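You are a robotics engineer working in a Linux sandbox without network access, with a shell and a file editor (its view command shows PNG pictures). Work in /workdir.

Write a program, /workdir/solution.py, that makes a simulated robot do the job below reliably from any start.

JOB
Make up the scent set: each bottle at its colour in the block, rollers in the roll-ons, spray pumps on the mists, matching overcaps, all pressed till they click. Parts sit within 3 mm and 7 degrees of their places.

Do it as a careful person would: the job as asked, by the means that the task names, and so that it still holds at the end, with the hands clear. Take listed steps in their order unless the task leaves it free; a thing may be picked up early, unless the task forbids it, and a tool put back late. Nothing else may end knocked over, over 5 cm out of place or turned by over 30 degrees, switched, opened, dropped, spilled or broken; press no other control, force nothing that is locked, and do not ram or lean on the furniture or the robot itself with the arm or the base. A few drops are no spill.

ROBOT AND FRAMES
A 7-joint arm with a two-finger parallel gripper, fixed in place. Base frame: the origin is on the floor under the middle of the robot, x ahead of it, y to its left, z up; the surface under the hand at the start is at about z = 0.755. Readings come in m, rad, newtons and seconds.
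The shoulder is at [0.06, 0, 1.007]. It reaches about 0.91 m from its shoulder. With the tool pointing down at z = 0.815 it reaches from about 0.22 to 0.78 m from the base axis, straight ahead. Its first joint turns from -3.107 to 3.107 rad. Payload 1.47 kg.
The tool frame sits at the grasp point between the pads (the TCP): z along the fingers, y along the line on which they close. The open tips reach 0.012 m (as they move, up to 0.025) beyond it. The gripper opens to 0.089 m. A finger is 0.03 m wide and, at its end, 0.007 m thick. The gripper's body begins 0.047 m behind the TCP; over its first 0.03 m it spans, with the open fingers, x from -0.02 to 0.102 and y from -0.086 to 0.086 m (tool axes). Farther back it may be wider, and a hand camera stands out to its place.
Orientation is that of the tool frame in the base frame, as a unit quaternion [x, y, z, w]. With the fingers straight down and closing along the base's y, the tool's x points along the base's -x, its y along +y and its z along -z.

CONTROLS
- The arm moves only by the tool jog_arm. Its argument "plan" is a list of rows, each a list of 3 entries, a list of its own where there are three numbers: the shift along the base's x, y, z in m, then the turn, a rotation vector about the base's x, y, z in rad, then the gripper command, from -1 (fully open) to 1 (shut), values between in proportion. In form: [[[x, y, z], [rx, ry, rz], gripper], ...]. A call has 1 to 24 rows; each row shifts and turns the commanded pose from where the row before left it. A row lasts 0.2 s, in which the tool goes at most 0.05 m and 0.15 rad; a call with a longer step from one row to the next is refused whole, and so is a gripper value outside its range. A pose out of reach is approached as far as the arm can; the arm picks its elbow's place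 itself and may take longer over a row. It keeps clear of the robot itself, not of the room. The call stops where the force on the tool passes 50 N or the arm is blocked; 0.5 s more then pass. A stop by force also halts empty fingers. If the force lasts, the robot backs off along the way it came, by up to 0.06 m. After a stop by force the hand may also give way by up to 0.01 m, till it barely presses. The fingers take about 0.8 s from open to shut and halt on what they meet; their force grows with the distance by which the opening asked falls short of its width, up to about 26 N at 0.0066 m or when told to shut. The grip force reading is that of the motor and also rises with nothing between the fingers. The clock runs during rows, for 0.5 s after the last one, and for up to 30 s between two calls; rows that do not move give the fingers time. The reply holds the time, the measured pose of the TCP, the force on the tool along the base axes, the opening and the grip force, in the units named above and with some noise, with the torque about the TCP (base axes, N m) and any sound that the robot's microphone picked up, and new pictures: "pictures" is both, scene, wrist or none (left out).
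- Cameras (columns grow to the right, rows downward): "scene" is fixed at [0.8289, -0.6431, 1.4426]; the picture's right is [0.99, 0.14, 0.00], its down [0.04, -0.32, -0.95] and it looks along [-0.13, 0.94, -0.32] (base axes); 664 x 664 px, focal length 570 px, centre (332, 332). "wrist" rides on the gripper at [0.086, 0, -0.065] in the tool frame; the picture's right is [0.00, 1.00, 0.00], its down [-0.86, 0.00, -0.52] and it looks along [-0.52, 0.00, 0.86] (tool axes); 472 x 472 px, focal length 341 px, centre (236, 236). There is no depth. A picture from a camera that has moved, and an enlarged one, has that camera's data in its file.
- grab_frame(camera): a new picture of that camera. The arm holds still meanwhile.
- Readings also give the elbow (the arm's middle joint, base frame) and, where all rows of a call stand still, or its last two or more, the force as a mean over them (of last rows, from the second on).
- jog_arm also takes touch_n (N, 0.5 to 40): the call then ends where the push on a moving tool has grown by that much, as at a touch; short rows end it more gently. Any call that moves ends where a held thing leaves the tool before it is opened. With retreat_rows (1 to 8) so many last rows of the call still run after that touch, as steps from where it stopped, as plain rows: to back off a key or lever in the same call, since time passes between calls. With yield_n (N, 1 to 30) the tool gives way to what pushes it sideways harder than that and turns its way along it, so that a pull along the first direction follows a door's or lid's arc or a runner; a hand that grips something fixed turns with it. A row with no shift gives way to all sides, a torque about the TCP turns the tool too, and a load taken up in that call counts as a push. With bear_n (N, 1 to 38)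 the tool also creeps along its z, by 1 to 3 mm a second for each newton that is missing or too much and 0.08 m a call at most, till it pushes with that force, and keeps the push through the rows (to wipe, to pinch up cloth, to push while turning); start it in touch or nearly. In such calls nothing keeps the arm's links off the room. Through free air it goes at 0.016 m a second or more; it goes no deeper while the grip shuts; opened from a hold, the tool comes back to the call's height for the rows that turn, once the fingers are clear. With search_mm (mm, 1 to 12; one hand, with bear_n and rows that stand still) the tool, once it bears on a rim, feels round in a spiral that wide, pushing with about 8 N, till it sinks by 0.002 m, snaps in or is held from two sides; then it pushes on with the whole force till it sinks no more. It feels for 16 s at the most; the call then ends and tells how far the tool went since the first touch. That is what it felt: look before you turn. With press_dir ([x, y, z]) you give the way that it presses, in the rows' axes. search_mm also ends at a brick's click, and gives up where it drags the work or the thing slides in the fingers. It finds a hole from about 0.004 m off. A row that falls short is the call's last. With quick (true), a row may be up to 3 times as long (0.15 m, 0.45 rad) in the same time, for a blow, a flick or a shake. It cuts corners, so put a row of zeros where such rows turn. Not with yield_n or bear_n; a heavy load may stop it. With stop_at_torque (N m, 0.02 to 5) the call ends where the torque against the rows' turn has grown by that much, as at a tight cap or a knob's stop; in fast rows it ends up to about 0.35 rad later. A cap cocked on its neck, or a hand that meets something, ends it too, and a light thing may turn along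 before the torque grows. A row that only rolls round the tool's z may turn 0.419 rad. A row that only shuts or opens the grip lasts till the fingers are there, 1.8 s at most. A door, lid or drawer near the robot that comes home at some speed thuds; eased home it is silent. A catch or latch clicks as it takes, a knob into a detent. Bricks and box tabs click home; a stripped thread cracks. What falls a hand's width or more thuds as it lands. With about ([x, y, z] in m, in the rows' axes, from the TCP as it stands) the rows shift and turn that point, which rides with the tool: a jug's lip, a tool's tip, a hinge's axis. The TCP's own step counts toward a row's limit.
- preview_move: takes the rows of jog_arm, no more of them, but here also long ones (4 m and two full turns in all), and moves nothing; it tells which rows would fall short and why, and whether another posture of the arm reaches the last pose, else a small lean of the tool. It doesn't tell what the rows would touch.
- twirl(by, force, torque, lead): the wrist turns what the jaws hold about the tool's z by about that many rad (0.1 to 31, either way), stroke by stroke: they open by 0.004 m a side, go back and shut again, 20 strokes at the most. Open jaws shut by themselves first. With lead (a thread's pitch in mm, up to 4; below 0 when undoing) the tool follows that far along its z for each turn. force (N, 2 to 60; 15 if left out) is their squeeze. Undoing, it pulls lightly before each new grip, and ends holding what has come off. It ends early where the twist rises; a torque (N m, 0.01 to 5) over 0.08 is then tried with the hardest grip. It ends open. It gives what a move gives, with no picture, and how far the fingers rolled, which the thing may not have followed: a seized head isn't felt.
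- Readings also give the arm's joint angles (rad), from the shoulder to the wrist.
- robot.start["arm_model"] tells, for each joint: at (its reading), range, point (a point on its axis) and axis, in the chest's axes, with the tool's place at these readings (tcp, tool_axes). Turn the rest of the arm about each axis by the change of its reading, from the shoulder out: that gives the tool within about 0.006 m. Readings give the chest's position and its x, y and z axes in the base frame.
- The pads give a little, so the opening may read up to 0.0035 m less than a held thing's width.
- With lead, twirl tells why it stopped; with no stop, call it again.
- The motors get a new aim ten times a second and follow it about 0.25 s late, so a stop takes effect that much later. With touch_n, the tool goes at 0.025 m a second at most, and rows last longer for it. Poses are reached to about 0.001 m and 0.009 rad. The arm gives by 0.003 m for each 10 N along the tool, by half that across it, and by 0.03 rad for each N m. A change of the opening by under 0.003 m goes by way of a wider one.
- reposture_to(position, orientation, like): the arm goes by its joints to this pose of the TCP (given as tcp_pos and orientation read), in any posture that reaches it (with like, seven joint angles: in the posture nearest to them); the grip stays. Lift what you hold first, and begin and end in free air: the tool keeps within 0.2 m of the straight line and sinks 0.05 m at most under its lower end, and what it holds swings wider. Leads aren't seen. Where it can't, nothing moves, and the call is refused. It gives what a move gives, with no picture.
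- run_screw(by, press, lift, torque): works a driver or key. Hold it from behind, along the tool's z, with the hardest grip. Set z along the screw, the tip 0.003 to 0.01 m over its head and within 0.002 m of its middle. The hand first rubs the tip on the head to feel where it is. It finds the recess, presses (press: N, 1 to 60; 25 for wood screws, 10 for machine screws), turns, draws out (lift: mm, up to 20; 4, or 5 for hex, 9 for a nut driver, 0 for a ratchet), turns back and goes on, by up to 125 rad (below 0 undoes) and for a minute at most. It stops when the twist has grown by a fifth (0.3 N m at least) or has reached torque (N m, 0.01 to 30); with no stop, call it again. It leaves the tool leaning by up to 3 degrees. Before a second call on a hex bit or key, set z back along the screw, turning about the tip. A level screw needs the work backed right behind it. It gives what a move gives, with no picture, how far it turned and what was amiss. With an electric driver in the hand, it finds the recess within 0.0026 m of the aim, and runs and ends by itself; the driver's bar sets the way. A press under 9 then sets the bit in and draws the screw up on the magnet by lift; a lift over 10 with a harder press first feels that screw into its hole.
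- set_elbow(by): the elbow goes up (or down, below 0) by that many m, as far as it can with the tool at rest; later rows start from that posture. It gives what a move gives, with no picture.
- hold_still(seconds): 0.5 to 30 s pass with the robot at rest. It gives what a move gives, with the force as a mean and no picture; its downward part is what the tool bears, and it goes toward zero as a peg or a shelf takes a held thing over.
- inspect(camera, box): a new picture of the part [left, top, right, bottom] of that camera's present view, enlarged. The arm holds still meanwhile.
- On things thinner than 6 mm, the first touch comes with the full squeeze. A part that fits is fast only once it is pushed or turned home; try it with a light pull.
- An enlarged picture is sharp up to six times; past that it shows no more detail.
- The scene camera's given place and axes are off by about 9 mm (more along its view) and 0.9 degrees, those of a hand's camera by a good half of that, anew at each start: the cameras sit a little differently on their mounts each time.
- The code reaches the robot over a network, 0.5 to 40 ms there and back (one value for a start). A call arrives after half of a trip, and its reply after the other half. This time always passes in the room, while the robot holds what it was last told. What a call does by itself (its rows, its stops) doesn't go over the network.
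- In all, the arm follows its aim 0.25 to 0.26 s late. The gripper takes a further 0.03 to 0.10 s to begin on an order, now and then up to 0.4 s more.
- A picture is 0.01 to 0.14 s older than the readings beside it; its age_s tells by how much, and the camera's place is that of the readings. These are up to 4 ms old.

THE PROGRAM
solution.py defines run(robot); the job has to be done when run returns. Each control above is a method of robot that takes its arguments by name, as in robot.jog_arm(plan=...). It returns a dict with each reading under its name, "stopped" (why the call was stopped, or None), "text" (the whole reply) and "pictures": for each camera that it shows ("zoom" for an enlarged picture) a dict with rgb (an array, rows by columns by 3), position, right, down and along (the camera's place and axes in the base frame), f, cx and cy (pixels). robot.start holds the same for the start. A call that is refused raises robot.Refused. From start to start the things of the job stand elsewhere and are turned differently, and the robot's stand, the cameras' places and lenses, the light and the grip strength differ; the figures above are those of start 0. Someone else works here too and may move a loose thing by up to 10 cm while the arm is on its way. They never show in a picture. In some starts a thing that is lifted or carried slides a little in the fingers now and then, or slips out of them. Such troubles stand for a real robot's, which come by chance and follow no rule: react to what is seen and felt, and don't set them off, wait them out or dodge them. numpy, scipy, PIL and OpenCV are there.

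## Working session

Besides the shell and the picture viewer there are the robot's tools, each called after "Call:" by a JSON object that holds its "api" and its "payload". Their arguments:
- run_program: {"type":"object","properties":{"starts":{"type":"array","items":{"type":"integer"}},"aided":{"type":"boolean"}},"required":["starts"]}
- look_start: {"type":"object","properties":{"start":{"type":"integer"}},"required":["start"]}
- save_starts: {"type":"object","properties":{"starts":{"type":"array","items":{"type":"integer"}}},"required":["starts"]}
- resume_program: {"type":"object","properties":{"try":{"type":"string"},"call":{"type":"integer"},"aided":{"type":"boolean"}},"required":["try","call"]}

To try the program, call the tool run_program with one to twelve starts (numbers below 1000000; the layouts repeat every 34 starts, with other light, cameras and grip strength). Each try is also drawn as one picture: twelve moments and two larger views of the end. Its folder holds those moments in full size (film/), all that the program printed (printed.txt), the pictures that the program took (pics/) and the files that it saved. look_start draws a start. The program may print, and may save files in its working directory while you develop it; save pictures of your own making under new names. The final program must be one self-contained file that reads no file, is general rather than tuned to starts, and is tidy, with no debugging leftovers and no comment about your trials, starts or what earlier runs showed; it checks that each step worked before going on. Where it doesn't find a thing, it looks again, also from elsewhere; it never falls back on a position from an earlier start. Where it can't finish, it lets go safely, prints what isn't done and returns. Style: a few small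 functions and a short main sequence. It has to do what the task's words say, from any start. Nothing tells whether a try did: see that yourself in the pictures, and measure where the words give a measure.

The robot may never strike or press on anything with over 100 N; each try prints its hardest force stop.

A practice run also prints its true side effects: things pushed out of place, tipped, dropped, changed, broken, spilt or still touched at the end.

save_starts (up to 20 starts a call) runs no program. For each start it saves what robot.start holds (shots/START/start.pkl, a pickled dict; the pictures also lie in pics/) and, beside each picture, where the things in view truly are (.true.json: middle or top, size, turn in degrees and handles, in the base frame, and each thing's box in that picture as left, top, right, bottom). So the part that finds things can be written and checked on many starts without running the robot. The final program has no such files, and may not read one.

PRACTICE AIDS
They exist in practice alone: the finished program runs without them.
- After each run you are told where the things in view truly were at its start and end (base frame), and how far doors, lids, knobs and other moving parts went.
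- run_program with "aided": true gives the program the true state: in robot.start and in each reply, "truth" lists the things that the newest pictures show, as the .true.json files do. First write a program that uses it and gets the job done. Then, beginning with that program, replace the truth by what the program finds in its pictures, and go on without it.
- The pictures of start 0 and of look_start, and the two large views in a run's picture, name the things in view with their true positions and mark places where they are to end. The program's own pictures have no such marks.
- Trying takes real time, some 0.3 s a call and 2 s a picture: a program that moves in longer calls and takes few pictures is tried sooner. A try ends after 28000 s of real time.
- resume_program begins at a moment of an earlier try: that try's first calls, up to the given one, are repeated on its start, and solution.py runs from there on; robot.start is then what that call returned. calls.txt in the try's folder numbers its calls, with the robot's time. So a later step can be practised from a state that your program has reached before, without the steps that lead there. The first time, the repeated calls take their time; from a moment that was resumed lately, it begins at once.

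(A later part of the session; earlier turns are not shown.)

View /tmp/f257.png

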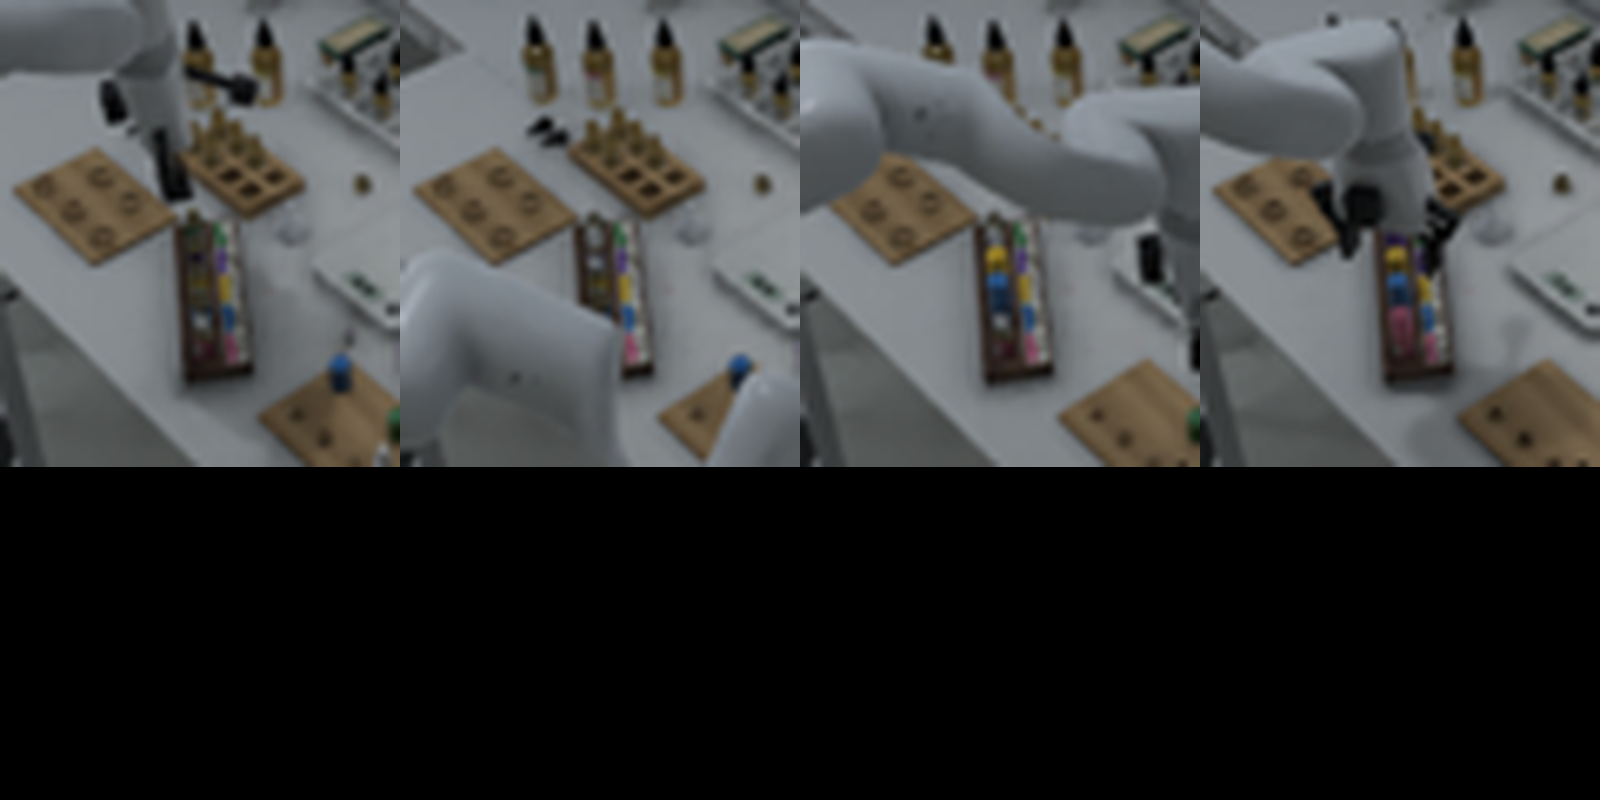

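Call:
{"api": "run_program", "payload": {"starts": [273,275,276,277,278,280,282,284,286,287,288,293], "aided": false}}

```text
start 273: the program ran to its end; ended at 987 s after 811 calls; force stops 0; side effects: none; picture: runs/018_start273/film.png
truly, at the start (base frame, m): walnut scent block middle [0.279, 0.512, 0.768], turned -55.0 degrees; pink scent bottle middle [0.054, 0.698, 0.794], turned -165.0 degrees; blue scent bottle middle [0.189, 0.462, 0.785], turned -12.0 degrees; yellow scent bottle middle [0.135, 0.637, 0.794], turned 80.0 degrees; purple scent bottle middle [0.013, 0.648, 0.794], turned -110.0 degrees; green scent bottle middle [0.016, 0.802, 0.785], turned -10.0 degrees; roller ball plug middle [0.663, 0.167, 0.767], turned -42.0 degrees; spray pump middle [0.467, 0.176, 0.773], turned -138.0 degrees; roller ball plug middle [0.289, 0.325, 0.767], turned 123.0 degrees; spray pump middle [0.504, 0.165, 0.8], turned -49.0 degrees; roller ball plug middle [0.272, 0.374, 0.767], turned 161.0 degrees; pink overcap middle [0.485, 0.247, 0.78], turned 3.0 degrees; blue overcap middle [0.413, 0.387, 0.782], turned 129.0 degrees; yellow overcap middle [0.553, 0.206, 0.78], turned -49.0 degrees; purple overcap middle [0.455, 0.32, 0.782], turned -49.0 degrees; green overcap middle [0.543, 0.358, 0.771], turned 169.0 degrees
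truly, at the end (base frame, m): walnut scent block middle [0.279, 0.512, 0.768], turned -55.0 degrees; pink scent bottle middle [0.232, 0.602, 0.794], turned -177.0 degrees; blue scent bottle middle [0.261, 0.561, 0.794], turned 2.0 degrees; yellow scent bottle middle [0.289, 0.52, 0.794], turned 50.0 degrees; purple scent bottle middle [0.318, 0.478, 0.794], turned -111.0 degrees; green scent bottle middle [0.347, 0.437, 0.794], turned 5.0 degrees; pink overcap middle [0.232, 0.602, 0.829], turned 63.0 degrees; blue overcap middle [0.261, 0.561, 0.831], turned 158.0 degrees; yellow overcap middle [0.289, 0.52, 0.829], turned 11.0 degrees; purple overcap middle [0.318, 0.478, 0.831], turned -20.0 degrees; green overcap middle [0.347, 0.437, 0.829], turned -118.0 degrees; kitchen scale tare button middle [0.483, 0.477, 0.774], slid to -0.0 (shut 0.0, open 0.002); small funnel middle [0.343, 0.633, 0.78], turned -45.0 degrees; kitchen scale middle [0.505, 0.576, 0.764], turned -45.0 degrees; closure board middle [0.464, 0.262, 0.782], turned -49.0 degrees; lab beaker middle [0.587, 0.424, 0.802], turned -45.0 degrees
truly, parts that move: kitchen scale tare button slides from 0 (shut) to 2 (open) mm: -0 at the start, -0 to -0 on the way, -0 at the end
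Setback: the roller is no longer where it was.

start 275: the program ran to its end; ended at 821 s after 625 calls; force stops 0; side effects: none; picture: runs/018_start275/film.png
truly, at the start (base frame, m): walnut scent block middle [0.282, 0.403, 0.768], turned -40.0 degrees; pink scent bottle middle [0.078, 0.724, 0.785], turned 24.0 degrees; blue scent bottle middle [0.111, 0.475, 0.794], turned -172.0 degrees; yellow scent bottle middle [0.153, 0.652, 0.785], turned 138.0 degrees; purple scent bottle middle [0.044, 0.497, 0.794], turned 75.0 degrees; green scent bottle middle [0.039, 0.589, 0.794], turned -50.0 degrees; roller ball plug middle [0.331, 0.195, 0.767], turned -144.0 degrees; spray pump middle [0.437, 0.127, 0.765], turned 3.0 degrees; roller ball plug middle [0.604, 0.048, 0.767], turned 176.0 degrees; spray pump middle [0.471, 0.057, 0.764], turned 56.0 degrees; roller ball plug middle [0.462, 0.198, 0.776], turned -91.0 degrees; pink overcap middle [0.56, 0.281, 0.771], turned -27.0 degrees; blue overcap middle [0.466, 0.346, 0.767], turned 136.0 degrees; yellow overcap middle [0.574, 0.15, 0.78], turned -45.0 degrees; purple overcap middle [0.509, 0.332, 0.773], turned 67.0 degrees; green overcap middle [0.484, 0.265, 0.78], turned -138.0 degrees
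truly, at the end (base frame, m): walnut scent block middle [0.282, 0.403, 0.768], turned -40.0 degrees; pink scent bottle middle [0.214, 0.477, 0.794], turned 53.0 degrees; blue scent bottle middle [0.252, 0.445, 0.794], turned 158.0 degrees; yellow scent bottle middle [0.29, 0.413, 0.794], turned -177.0 degrees; purple scent bottle middle [0.329, 0.381, 0.794], turned 105.0 degrees; green scent bottle middle [0.367, 0.349, 0.794], turned -96.0 degrees; pink overcap middle [0.214, 0.477, 0.829], turned 32.0 degrees; blue overcap middle [0.252, 0.445, 0.831], turned 107.0 degrees; yellow overcap middle [0.29, 0.413, 0.829], turned 45.0 degrees; purple overcap middle [0.329, 0.381, 0.831], turned -158.0 degrees; green overcap middle [0.367, 0.349, 0.829], turned -62.0 degrees; small funnel middle [0.343, 0.562, 0.78], turned -45.0 degrees; scent bottle board middle [0.059, 0.567, 0.762], turned -40.0 degrees; empty spare bottle middle [0.221, 0.675, 0.79], turned -5.0 degrees; empty spare bottle middle [0.28, 0.675, 0.79], turned 115.0 degrees; bottle rack middle [0.251, 0.675, 0.766], turned -45.0 degrees

start 276: the program ran to its end; ended at 989 s after 798 calls; force stops 0; side effects: none; picture: runs/018_start276/film.png
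truly, at the start (base frame, m): walnut scent block middle [0.435, 0.391, 0.768], turned -22.0 degrees; pink scent bottle middle [0.278, 0.629, 0.794], turned -112.0 degrees; blue scent bottle middle [0.22, 0.448, 0.785], turned -142.0 degrees; yellow scent bottle middle [0.325, 0.536, 0.794], turned -85.0 degrees; purple scent bottle middle [0.155, 0.518, 0.785], turned -63.0 degrees; green scent bottle middle [0.12, 0.671, 0.785], turned -134.0 degrees; roller ball plug middle [0.752, 0.248, 0.762], turned -74.0 degrees; spray pump middle [0.607, 0.135, 0.773], turned 143.0 degrees; roller ball plug middle [0.628, 0.03, 0.767], turned -90.0 degrees; spray pump middle [0.723, 0.06, 0.773], turned 133.0 degrees; roller ball plug middle [0.861, 0.019, 0.767], turned 21.0 degrees; pink overcap middle [0.708, 0.111, 0.78], turned -87.0 degrees; blue overcap middle [0.614, 0.319, 0.767], turned 177.0 degrees; yellow overcap middle [0.788, 0.123, 0.78], turned 16.0 degrees; purple overcap middle [0.683, 0.285, 0.773], turned 165.0 degrees; green overcap middle [0.636, 0.217, 0.78], turned 31.0 degrees
truly, at the end (base frame, m): walnut scent block middle [0.435, 0.391, 0.768], turned -22.0 degrees; pink scent bottle middle [0.348, 0.441, 0.794], turned -127.0 degrees; blue scent bottle middle [0.393, 0.422, 0.794], turned 144.0 degrees; yellow scent bottle middle [0.44, 0.402, 0.794], turned -99.0 degrees; purple scent bottle middle [0.486, 0.384, 0.794], turned -138.0 degrees; green scent bottle middle [0.533, 0.364, 0.794], turned 135.0 degrees; pink overcap middle [0.348, 0.441, 0.829], turned -27.0 degrees; blue overcap middle [0.393, 0.422, 0.831], turned 46.0 degrees; yellow overcap middle [0.44, 0.402, 0.829], turned 15.0 degrees; purple overcap middle [0.486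, 0.384, 0.831], turned 139.0 degrees; green overcap middle [0.533, 0.364, 0.829], turned 45.0 degrees; small funnel middle [0.52, 0.527, 0.78], turned -45.0 degrees; scent bottle board middle [0.254, 0.566, 0.762], turned -45.0 degrees; empty spare bottle middle [0.398, 0.64, 0.79], turned -5.0 degrees; empty spare bottle middle [0.457, 0.64, 0.79], turned 115.0 degrees; bottle rack middle [0.428, 0.64, 0.766], turned -45.0 degrees
Setback: the part slipped out of the fingers.

start 277: the program ran to its end; ended at 949 s after 722 calls; force stops 0; side effects: none; picture: runs/018_start277/film.png
truly, at the start (base frame, m): walnut scent block middle [0.425, 0.511, 0.768], turned -41.0 degrees; pink scent bottle middle [0.285, 0.787, 0.767], turned 149.0 degrees; blue scent bottle middle [0.255, 0.537, 0.785], turned -134.0 degrees; yellow scent bottle middle [0.278, 0.672, 0.794], turned -44.0 degrees; purple scent bottle middle [0.167, 0.628, 0.767], turned -43.0 degrees; green scent bottle middle [0.198, 0.588, 0.785], turned 121.0 degrees; roller ball plug middle [0.38, 0.425, 0.767], turned -25.0 degrees; spray pump middle [0.62, 0.252, 0.773], turned 48.0 degrees; roller ball plug middle [0.703, 0.11, 0.767], turned 76.0 degrees; spray pump middle [0.649, 0.16, 0.779], turned -29.0 degrees; roller ball plug middle [0.46, 0.283, 0.767], turned 42.0 degrees; pink overcap middle [0.685, 0.254, 0.78], turned -45.0 degrees; blue overcap middle [0.57, 0.387, 0.782], turned -13.0 degrees; yellow overcap middle [0.695, 0.208, 0.78], turned -61.0 degrees; purple overcap middle [0.646, 0.409, 0.773], turned -61.0 degrees; green overcap middle [0.691, 0.352, 0.771], turned -172.0 degrees
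truly, at the end (base frame, m): walnut scent block middle [0.425, 0.511, 0.768], turned -41.0 degrees; pink scent bottle middle [0.358, 0.585, 0.794], turned 61.0 degrees; blue scent bottle middle [0.396, 0.553, 0.794], turned -103.0 degrees; yellow scent bottle middle [0.434, 0.52, 0.794], turned -58.0 degrees; purple scent bottle middle [0.471, 0.487, 0.794], turned -154.0 degrees; green scent bottle middle [0.509, 0.454, 0.794], turned 91.0 degrees; pink overcap middle [0.358, 0.585, 0.829], turned -15.0 degrees; blue overcap middle [0.396, 0.553, 0.831], turned 3.0 degrees; yellow overcap middle [0.434, 0.52, 0.829], turned 29.0 degrees; purple overcap middle [0.471, 0.487, 0.831], turned -106.0 degrees; green overcap middle [0.509, 0.454, 0.829], turned 144.0 degrees; kitchen scale tare button middle [0.625, 0.477, 0.774], slid to -0.0 (shut 0.0, open 0.002); small funnel middle [0.484, 0.633, 0.78], turned -45.0 degrees; kitchen scale middle [0.647, 0.577, 0.764], turned -45.0 degrees; lab beaker middle [0.728, 0.425, 0.802], turned -45.0 degrees; closure board middle [0.627, 0.267, 0.782], turned -45.0 degrees
truly, parts that move: kitchen scale tare button slides from 0 (shut) to 2 (open) mm: -0 at the start, -0 to -0 on the way, -0 at the end

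start 278: the program ran to its end; ended at 2138 s after 1640 calls; force stops 0; side effects: scent sage top on the floor; picture: runs/018_start278/film.png
truly, at the start (base frame, m): walnut scent block middle [0.423, 0.448, 0.768], turned -40.0 degrees; pink scent bottle middle [0.261, 0.747, 0.767], turned -45.0 degrees; blue scent bottle middle [0.27, 0.444, 0.785], turned 170.0 degrees; yellow scent bottle middle [0.284, 0.619, 0.794], turned -45.0 degrees; purple scent bottle middle [0.122, 0.586, 0.767], turned 133.0 degrees; green scent bottle middle [0.111, 0.687, 0.767], turned -136.0 degrees; roller ball plug middle [0.537, 0.224, 0.767], turned -18.0 degrees; spray pump middle [0.605, 0.14, 0.764], turned -43.0 degrees; roller ball plug middle [0.496, 0.511, 0.767], turned -143.0 degrees; spray pump middle [0.638, 0.106, 0.764], turned -5.0 degrees; roller ball plug middle [0.445, 0.288, 0.767], turned 176.0 degrees; pink overcap middle [0.716, 0.221, 0.78], turned -45.0 degrees; blue overcap middle [0.674, 0.359, 0.773], turned -167.0 degrees; yellow overcap middle [0.826, 0.172, 0.767], turned -94.0 degrees; purple overcap middle [0.645, 0.292, 0.782], turned -45.0 degrees; green overcap middle [0.749, 0.265, 0.771], turned 141.0 degrees
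truly, at the end (base frame, m): walnut scent block middle [0.423, 0.448, 0.768], turned -40.0 degrees; pink scent bottle middle [0.355, 0.523, 0.794], turned -106.0 degrees; blue scent bottle middle [0.393, 0.49, 0.794], turned -146.0 degrees; yellow scent bottle middle [0.431, 0.458, 0.794], turned -77.0 degrees; purple scent bottle middle [0.47, 0.426, 0.794], turned 12.0 degrees; green scent bottle middle [0.508, 0.393, 0.794], turned -73.0 degrees; pink overcap middle [0.355, 0.523, 0.829], turned 45.0 degrees; blue overcap middle [0.393, 0.49, 0.831], turned -77.0 degrees; yellow overcap middle [0.826, 0.172, 0.767], turned -94.0 degrees; purple overcap middle [0.47, 0.426, 0.831], turned -60.0 degrees; green overcap middle [0.508, 0.393, 0.829], turned 116.0 degrees; kitchen scale tare button middle [0.66, 0.441, 0.774], slid to -0.0 (shut 0.0, open 0.002); small funnel middle [0.519, 0.598, 0.78], turned -45.0 degrees; closure board middle [0.658, 0.234, 0.782], turned -45.0 degrees; kitchen scale middle [0.682, 0.541, 0.764], turned -45.0 degrees; lab beaker middle [0.764, 0.389, 0.802], turned -45.0 degrees
truly, parts that move: kitchen scale tare button slides from 0 (shut) to 2 (open) mm: -0 at the start, -0 to -0 on the way, -0 at the end
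Setback: the roller did not go in.
Setback: no place to lay the part down was found.
Setback: the roller did not go in.
Setback: the roller did not go in.
Setback: the roller did not go in.
Setback: the roller did not go in.
Setback: the part slipped out of the fingers.
Setback: the part slipped out of the fingers.
Setback: the fingers met something on the way.
Not done: the roller at the yellow place.
Not done: the overcap at the yellow place.

start 280: the program ran to its end; ended at 826 s after 654 calls; force stops 0; side effects: none; picture: runs/018_start280/film.png
truly, at the start (base frame, m): walnut scent block middle [0.394, 0.374, 0.768], turned -47.0 degrees; pink scent bottle middle [0.162, 0.682, 0.794], turned 31.0 degrees; blue scent bottle middle [0.262, 0.378, 0.785], turned -143.0 degrees; yellow scent bottle middle [0.196, 0.594, 0.794], turned -94.0 degrees; purple scent bottle middle [0.07, 0.566, 0.785], turned -130.0 degrees; green scent bottle middle [0.025, 0.637, 0.785], turned -80.0 degrees; roller ball plug middle [0.388, 0.499, 0.767], turned -146.0 degrees; spray pump middle [0.6, 0.105, 0.8], turned -45.0 degrees; roller ball plug middle [0.646, -0.011, 0.767], turned -134.0 degrees; spray pump middle [0.624, 0.03, 0.765], turned -71.0 degrees; roller ball plug middle [0.5, 0.365, 0.767], turned -126.0 degrees; pink overcap middle [0.679, 0.195, 0.767], turned 126.0 degrees; blue overcap middle [0.571, 0.312, 0.773], turned 138.0 degrees; yellow overcap middle [0.711, 0.107, 0.78], turned 10.0 degrees; purple overcap middle [0.629, 0.284, 0.773], turned 3.0 degrees; green overcap middle [0.597, 0.162, 0.78], turned 97.0 degrees
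truly, at the end (base frame, m): walnut scent block middle [0.394, 0.374, 0.768], turned -47.0 degrees; pink scent bottle middle [0.334, 0.454, 0.794], turned 17.0 degrees; blue scent bottle middle [0.368, 0.419, 0.794], turned -98.0 degrees; yellow scent bottle middle [0.403, 0.383, 0.794], turned -124.0 degrees; purple scent bottle middle [0.437, 0.345, 0.794], turned -114.0 degrees; green scent bottle middle [0.471, 0.308, 0.794], turned -141.0 degrees; pink overcap middle [0.334, 0.454, 0.829], turned 89.0 degrees; blue overcap middle [0.368, 0.419, 0.831], turned -162.0 degrees; yellow overcap middle [0.403, 0.383, 0.829], turned 85.0 degrees; purple overcap middle [0.437, 0.345, 0.831], turned -41.0 degrees; green overcap middle [0.471, 0.308, 0.829], turned 96.0 degrees; small funnel middle [0.449, 0.527, 0.78], turned -45.0 degrees; empty spare bottle middle [0.328, 0.64, 0.79], turned -5.0 degrees; empty spare bottle middle [0.386, 0.64, 0.79], turned 115.0 degrees; bottle rack middle [0.357, 0.64, 0.766], turned -45.0 degrees; empty spare bottle middle [0.298, 0.669, 0.79], turned -45.0 degrees

start 282: the program ran to its end; ended at 1139 s after 773 calls; force stops 0; side effects: none; picture: runs/018_start282/film.png
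truly, at the start (base frame, m): walnut scent block middle [0.326, 0.416, 0.768], turned -24.0 degrees; pink scent bottle middle [0.111, 0.623, 0.794], turned -89.0 degrees; blue scent bottle middle [0.145, 0.418, 0.785], turned 100.0 degrees; yellow scent bottle middle [0.213, 0.567, 0.794], turned -23.0 degrees; purple scent bottle middle [0.101, 0.493, 0.785], turned 122.0 degrees; green scent bottle middle [0.003, 0.672, 0.785], turned 155.0 degrees; roller ball plug middle [0.502, 0.322, 0.767], turned 40.0 degrees; spray pump middle [0.52, 0.057, 0.764], turned -159.0 degrees; roller ball plug middle [0.388, 0.217, 0.767], turned -124.0 degrees; spray pump middle [0.582, 0.05, 0.773], turned 77.0 degrees; roller ball plug middle [0.685, 0.17, 0.767], turned 57.0 degrees; pink overcap middle [0.616, 0.279, 0.771], turned 27.0 degrees; blue overcap middle [0.504, 0.222, 0.782], turned 155.0 degrees; yellow overcap middle [0.656, 0.077, 0.78], turned 111.0 degrees; purple overcap middle [0.583, 0.25, 0.767], turned -40.0 degrees; green overcap middle [0.578, 0.174, 0.78], turned -40.0 degrees
truly, at the end (base frame, m): walnut scent block middle [0.326, 0.416, 0.768], turned -24.0 degrees; pink scent bottle middle [0.239, 0.469, 0.794], turned -104.0 degrees; blue scent bottle middle [0.286, 0.448, 0.794], turned 25.0 degrees; yellow scent bottle middle [0.331, 0.427, 0.794], turned -39.0 degrees; purple scent bottle middle [0.377, 0.407, 0.794], turned 42.0 degrees; green scent bottle middle [0.422, 0.385, 0.794], turned 66.0 degrees; pink overcap middle [0.239, 0.469, 0.829], turned 103.0 degrees; blue overcap middle [0.286, 0.448, 0.831], turned 155.0 degrees; yellow overcap middle [0.331, 0.427, 0.829], turned 110.0 degrees; purple overcap middle [0.377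, 0.407, 0.831], turned 29.0 degrees; green overcap middle [0.422, 0.385, 0.829], turned -39.0 degrees; small funnel middle [0.413, 0.562, 0.78], turned -45.0 degrees; kitchen scale tare button middle [0.554, 0.406, 0.774], slid to -0.0 (shut 0.0, open 0.002); kitchen scale middle [0.576, 0.506, 0.764], turned -45.0 degrees; lab beaker middle [0.657, 0.354, 0.802], turned -45.0 degrees; empty spare bottle middle [0.351, 0.675, 0.79], turned 115.0 degrees
truly, parts that move: kitchen scale tare button slides from 0 (shut) to 2 (open) mm: -0 at the start, -0 to -0 on the way, -0 at the end
Setback: the overcap did not go in.

start 284: the program ran to its end; ended at 973 s after 802 calls; force stops 0; side effects: none; picture: runs/018_start284/film.png
truly, at the start (base frame, m): walnut scent block middle [0.396, 0.396, 0.768], turned -45.0 degrees; pink scent bottle middle [0.18, 0.699, 0.785], turned -22.0 degrees; blue scent bottle middle [0.125, 0.478, 0.785], turned -130.0 degrees; yellow scent bottle middle [0.276, 0.613, 0.775], turned -27.0 degrees; purple scent bottle middle [0.059, 0.555, 0.767], turned -42.0 degrees; green scent bottle middle [0.06, 0.639, 0.785], turned -53.0 degrees; roller ball plug middle [0.363, 0.233, 0.767], turned 127.0 degrees; spray pump middle [0.52, 0.087, 0.773], turned -140.0 degrees; roller ball plug middle [0.557, 0.266, 0.767], turned 20.0 degrees; spray pump middle [0.591, -0.024, 0.764], turned -84.0 degrees; roller ball plug middle [0.51, 0.375, 0.767], turned -50.0 degrees; pink overcap middle [0.576, 0.103, 0.78], turned 83.0 degrees; blue overcap middle [0.496, 0.224, 0.782], turned -43.0 degrees; yellow overcap middle [0.666, 0.102, 0.78], turned -57.0 degrees; purple overcap middle [0.533, 0.189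, 0.782], turned -43.0 degrees; green overcap middle [0.631, 0.266, 0.771], turned -144.0 degrees
truly, at the end (base frame, m): walnut scent block middle [0.396, 0.396, 0.768], turned -45.0 degrees; pink scent bottle middle [0.333, 0.476, 0.794], turned 7.0 degrees; blue scent bottle middle [0.369, 0.441, 0.794], turned -147.0 degrees; yellow scent bottle middle [0.405, 0.405, 0.794], turned 162.0 degrees; purple scent bottle middle [0.44, 0.37, 0.794], turned -134.0 degrees; green scent bottle middle [0.476, 0.334, 0.794], turned -99.0 degrees; pink overcap middle [0.333, 0.476, 0.829], turned 129.0 degrees; blue overcap middle [0.369, 0.441, 0.831], turned 1.0 degrees; yellow overcap middle [0.405, 0.405, 0.829], turned 32.0 degrees; purple overcap middle [0.44, 0.37, 0.831], turned 47.0 degrees; green overcap middle [0.476, 0.334, 0.829], turned 171.0 degrees; kitchen scale tare button middle [0.59, 0.371, 0.774], slid to -0.0 (shut 0.0, open 0.002); small funnel middle [0.449, 0.527, 0.78], turned -45.0 degrees; kitchen scale middle [0.611, 0.47, 0.764], turned -45.0 degrees; lab beaker middle [0.693, 0.318, 0.802], turned -45.0 degrees; closure board middle [0.547, 0.132, 0.782], turned -43.0 degrees
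truly, parts that move: kitchen scale tare button slides from 0 (shut) to 2 (open) mm: -0 at the start, -0 to -0 on the way, -0 at the end
Setback: the roller is no longer where it was.

start 286: the program ran to its end; ended at 836 s after 652 calls; force stops 0; side effects: none; picture: runs/018_start286/film.png
truly, at the start (base frame, m): walnut scent block middle [0.367, 0.434, 0.768], turned 99.0 degrees; pink scent bottle middle [0.172, 0.671, 0.794], turned 19.0 degrees; blue scent bottle middle [0.188, 0.492, 0.785], turned -64.0 degrees; yellow scent bottle middle [0.22, 0.638, 0.794], turned 85.0 degrees; purple scent bottle middle [0.101, 0.581, 0.785], turned 10.0 degrees; green scent bottle middle [0.059, 0.672, 0.785], turned 143.0 degrees; roller ball plug middle [0.558, 0.223, 0.776], turned -9.0 degrees; spray pump middle [0.542, 0.112, 0.764], turned 173.0 degrees; roller ball plug middle [0.445, 0.23, 0.767], turned -107.0 degrees; spray pump middle [0.616, 0.086, 0.764], turned 80.0 degrees; roller ball plug middle [0.72, 0.102, 0.767], turned -112.0 degrees; pink overcap middle [0.645, 0.221, 0.78], turned -45.0 degrees; blue overcap middle [0.561, 0.388, 0.773], turned 88.0 degrees; yellow overcap middle [0.68, 0.186, 0.78], turned -45.0 degrees; purple overcap middle [0.607, 0.346, 0.767], turned 135.0 degrees; green overcap middle [0.609, 0.256, 0.78], turned -45.0 degrees
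truly, at the end (base frame, m): walnut scent block middle [0.367, 0.434, 0.768], turned 99.0 degrees; pink scent bottle middle [0.371, 0.333, 0.794], turned -11.0 degrees; blue scent bottle middle [0.364, 0.383, 0.794], turned -66.0 degrees; yellow scent bottle middle [0.356, 0.432, 0.794], turned 71.0 degrees; purple scent bottle middle [0.348, 0.482, 0.794], turned -4.0 degrees; green scent bottle middle [0.34, 0.532, 0.794], turned 113.0 degrees; pink overcap middle [0.371, 0.333, 0.829], turned 30.0 degrees; blue overcap middle [0.364, 0.383, 0.831], turned 118.0 degrees; yellow overcap middle [0.356, 0.432, 0.829], turned 0.0 degrees; purple overcap middle [0.348, 0.482, 0.831], turned 29.0 degrees; green overcap middle [0.34, 0.532, 0.829], turned -15.0 degrees; small funnel middle [0.449, 0.598, 0.78], turned -45.0 degrees; scent bottle board middle [0.206, 0.627, 0.762], turned -45.0 degrees; empty spare bottle middle [0.328, 0.711, 0.79], turned -5.0 degrees; empty spare bottle middle [0.386, 0.711, 0.79], turned 115.0 degrees; bottle rack middle [0.357, 0.711, 0.766], turned -45.0 degrees

start 287: the program ran to its end; ended at 1125 s after 896 calls; force stops 0; side effects: none; picture: runs/018_start287/film.png
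truly, at the start (base frame, m): walnut scent block middle [0.373, 0.364, 0.768], turned -37.0 degrees; pink scent bottle middle [0.133, 0.623, 0.794], turned -42.0 degrees; blue scent bottle middle [0.155, 0.408, 0.767], turned 38.0 degrees; yellow scent bottle middle [0.215, 0.574, 0.794], turned 137.0 degrees; purple scent bottle middle [0.144, 0.559, 0.794], turned -50.0 degrees; green scent bottle middle [-0.003, 0.627, 0.785], turned 100.0 degrees; roller ball plug middle [0.505, 0.089, 0.776], turned 165.0 degrees; spray pump middle [0.538, 0.051, 0.8], turned -48.0 degrees; roller ball plug middle [0.349, 0.183, 0.767], turned -106.0 degrees; spray pump middle [0.573, -0.002, 0.773], turned 107.0 degrees; roller ball plug middle [0.698, -0.009, 0.767], turned -121.0 degrees; pink overcap middle [0.661, 0.136, 0.771], turned -148.0 degrees; blue overcap middle [0.494, 0.268, 0.767], turned -10.0 degrees; yellow overcap middle [0.622, 0.028, 0.78], turned -101.0 degrees; purple overcap middle [0.525, 0.14, 0.782], turned -132.0 degrees; green overcap middle [0.579, 0.235, 0.771], turned -155.0 degrees
truly, at the end (base frame, m): walnut scent block middle [0.373, 0.364, 0.768], turned -37.0 degrees; pink scent bottle middle [0.301, 0.433, 0.794], turned -73.0 degrees; blue scent bottle middle [0.34, 0.404, 0.794], turned 170.0 degrees; yellow scent bottle middle [0.38, 0.374, 0.794], turned 62.0 degrees; purple scent bottle middle [0.421, 0.344, 0.794], turned -72.0 degrees; green scent bottle middle [0.461, 0.315, 0.794], turned -5.0 degrees; pink overcap middle [0.301, 0.433, 0.829], turned -60.0 degrees; blue overcap middle [0.34, 0.404, 0.831], turned 107.0 degrees; yellow overcap middle [0.38, 0.374, 0.829], turned -101.0 degrees; purple overcap middle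 [0.421, 0.344, 0.831], turned -127.0 degrees; green overcap middle [0.461, 0.315, 0.829], turned 160.0 degrees; small funnel middle [0.413, 0.492, 0.78], turned -45.0 degrees; empty spare bottle middle [0.351, 0.605, 0.79], turned 115.0 degrees; empty spare bottle middle [0.292, 0.605, 0.79], turned -5.0 degrees; bottle rack middle [0.321, 0.605, 0.766], turned -45.0 degrees; empty spare bottle middle [0.321, 0.634, 0.79], turned 75.0 degrees
Setback: the roller is no longer where it was.

start 288: the program ran to its end; ended at 1209 s after 903 calls; force stops 0; side effects: none; picture: runs/018_start288/film.png
truly, at the start (base frame, m): walnut scent block middle [0.394, 0.346, 0.768], turned -55.0 degrees; pink scent bottle middle [0.244, 0.598, 0.767], turned -37.0 degrees; blue scent bottle middle [0.184, 0.368, 0.767], turned 166.0 degrees; yellow scent bottle middle [0.288, 0.545, 0.78], turned 115.0 degrees; purple scent bottle middle [0.181, 0.483, 0.794], turned -141.0 degrees; green scent bottle middle [0.072, 0.613, 0.785], turned 106.0 degrees; roller ball plug middle [0.573, -0.022, 0.767], turned -119.0 degrees; spray pump middle [0.616, 0.036, 0.773], turned 175.0 degrees; roller ball plug middle [0.73, -0.007, 0.767], turned 123.0 degrees; spray pump middle [0.587, -0.071, 0.764], turned -11.0 degrees; roller ball plug middle [0.322, 0.219, 0.767], turned 117.0 degrees; pink overcap middle [0.645, 0.079, 0.78], turned -45.0 degrees; blue overcap middle [0.55, 0.194, 0.782], turned -8.0 degrees; yellow overcap middle [0.702, 0.094, 0.771], turned 168.0 degrees; purple overcap middle [0.595, 0.168, 0.782], turned 180.0 degrees; green overcap middle [0.609, 0.115, 0.78], turned -45.0 degrees
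truly, at the end (base frame, m): walnut scent block middle [0.394, 0.347, 0.768], turned -55.0 degrees; pink scent bottle middle [0.348, 0.436, 0.794], turned 75.0 degrees; blue scent bottle middle [0.376, 0.395, 0.794], turned -94.0 degrees; yellow scent bottle middle [0.404, 0.353, 0.794], turned 8.0 degrees; purple scent bottle middle [0.433, 0.313, 0.794], turned -172.0 degrees; green scent bottle middle [0.461, 0.271, 0.794], turned 90.0 degrees; spray pump middle [0.624, 0.038, 0.773], turned 176.0 degrees; pink overcap middle [0.348, 0.436, 0.829], turned 17.0 degrees; blue overcap middle [0.376, 0.395, 0.831], turned 68.0 degrees; yellow overcap middle [0.404, 0.353, 0.829], turned -116.0 degrees; purple overcap middle [0.6, 0.169, 0.782], turned -179.0 degrees; green overcap middle [0.461, 0.271, 0.829], turned 47.0 degrees; small funnel middle [0.449, 0.456, 0.78], turned -45.0 degrees; kitchen scale tare button middle [0.59, 0.3, 0.774], slid to -0.0 (shut 0.0, open 0.002); empty spare bottle middle [0.386, 0.569, 0.79], turned 115.0 degrees; kitchen scale middle [0.611, 0.4, 0.764], turned -45.0 degrees
truly, parts that move: kitchen scale tare button slides from 0 (shut) to 2 (open) mm: -0 at the start, -0 to -0 on the way, -0 at the end
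Setback: the fingers met something on the way.
Setback: the fingers met something on the way.
Setback: the fingers met something on the way.
Setback: the fingers met something on the way.
Setback: the fingers met something on the way.
Setback: the fingers met something on the way.
Setback: the fingers met something on the way.
Setback: the overcap has moved.
Setback: the overcap has moved.
Setback: the overcap has moved.
Setback: the overcap has moved.
Not done: the spray pump at the purple place.
Not done: the overcap at the purple place.

start 293: the program ran to its end; ended at 896 s after 701 calls; force stops 0; side effects: none; picture: runs/018_start293/film.png
truly, at the start (base frame, m): walnut scent block middle [0.471, 0.417, 0.768], turned -46.0 degrees; pink scent bottle middle [0.309, 0.697, 0.767], turned -39.0 degrees; blue scent bottle middle [0.252, 0.507, 0.794], turned 180.0 degrees; yellow scent bottle middle [0.283, 0.593, 0.794], turned -90.0 degrees; purple scent bottle middle [0.131, 0.528, 0.785], turned -137.0 degrees; green scent bottle middle [0.145, 0.688, 0.785], turned -90.0 degrees; roller ball plug middle [0.493, 0.224, 0.767], turned 121.0 degrees; spray pump middle [0.648, 0.044, 0.764], turned -105.0 degrees; roller ball plug middle [0.81, 0.011, 0.767], turned 7.0 degrees; spray pump middle [0.727, 0.064, 0.773], turned 111.0 degrees; roller ball plug middle [0.44, 0.247, 0.767], turned -124.0 degrees; pink overcap middle [0.782, 0.171, 0.767], turned 129.0 degrees; blue overcap middle [0.625, 0.318, 0.773], turned -95.0 degrees; yellow overcap middle [0.751, 0.115, 0.78], turned -45.0 degrees; purple overcap middle [0.691, 0.277, 0.773], turned 155.0 degrees; green overcap middle [0.714, 0.194, 0.78], turned -79.0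 degrees
truly, at the end (base frame, m): walnut scent block middle [0.471, 0.417, 0.768], turned -46.0 degrees; pink scent bottle middle [0.41, 0.497, 0.794], turned -119.0 degrees; blue scent bottle middle [0.445, 0.462, 0.794], turned -148.0 degrees; yellow scent bottle middle [0.48, 0.425, 0.794], turned -118.0 degrees; purple scent bottle middle [0.514, 0.389, 0.794], turned -107.0 degrees; green scent bottle middle [0.55, 0.354, 0.794], turned -150.0 degrees; pink overcap middle [0.41, 0.497, 0.829], turned 35.0 degrees; blue overcap middle [0.445, 0.462, 0.831], turned -49.0 degrees; yellow overcap middle [0.48, 0.425, 0.829], turned 45.0 degrees; purple overcap middle [0.514, 0.389, 0.831], turned 110.0 degrees; green overcap middle [0.55, 0.354, 0.829], turned -110.0 degrees; empty spare bottle middle [0.398, 0.64, 0.79], turned -5.0 degrees; small funnel middle [0.52, 0.527, 0.78], turned -45.0 degrees; empty spare bottle middle [0.457, 0.64, 0.79], turned 115.0 degrees; bottle rack middle [0.428, 0.64, 0.766], turned -45.0 degrees; empty spare bottle middle [0.369, 0.669, 0.79], turned -45.0 degrees
```

```bash
cd /workdir; ls dev; ls runs/018_start278 runs/018_start288; ls runs/018_start278/pics | wc -l; nproc; free -g; df -h . | tail -1
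```

```text
__pycache__
bed.py
calib.pkl
cand.py
cl.py
data.py
data2.py
ed1.py
ed10.py
ed11.py
ed12.py
ed2.py
ed3.py
ed4.py
ed5.py
ed6.py
ed7.py
ed8.py
ed9.py
exp.py
fit.py
fits.pkl
kin.py
lg.py
relief.py
rl.py
sol.py
sol_v0.py
sol_v1.py
sol_v2.py
sol_v3.py
sol_v4.py
sol_v5.py
sol_v6.py
sol_v7.py
sol_v8.py
sweep.py
t1.py
t10.py
t11.py
t12.py
t13.py
t14.py
t15.py
t16.py
t17.py
t18.py
t19.py
t2.py
t20.py
t21.py
t22.py
t23.py
t24.py
t25.py
t26.py
t27.py
t28.py
t29.py
t3.py
t30.py
t31.py
t32.py
t33.py
t34.py
t35.py
t36.py
t37.py
t38.py
t39.py
t4.py
t40.py
t41.py
t42.py
t43.py
t44.py
t45.py
t46.py
t47.py
t48.py
t49.py
t5.py
t50.py
t51.py
t52.py
t53.py
t54.py
t55.py
t56.py
t57.py
t58.py
t59.py
t6.py
t60.py
t61.py
t62.py
t63.py
t64.py
t65.py
t66.py
t67.py
t68.py
t6b.py
t7.py
t8.py
t9.py
vis.py
wrap.py
wrapper_solution.py
runs/018_start278:
calls.txt
film
film.png
pics
printed.txt
solution.py

runs/018_start288:
calls.txt
film
film.png
pics
printed.txt
solution.py
880
2
               total        used        free      shared  buff/cache   available
Mem:               3           0           3           0           0           3
Swap:              0           0           0
/dev/vda        252G  3.9G   78G   5% /
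```

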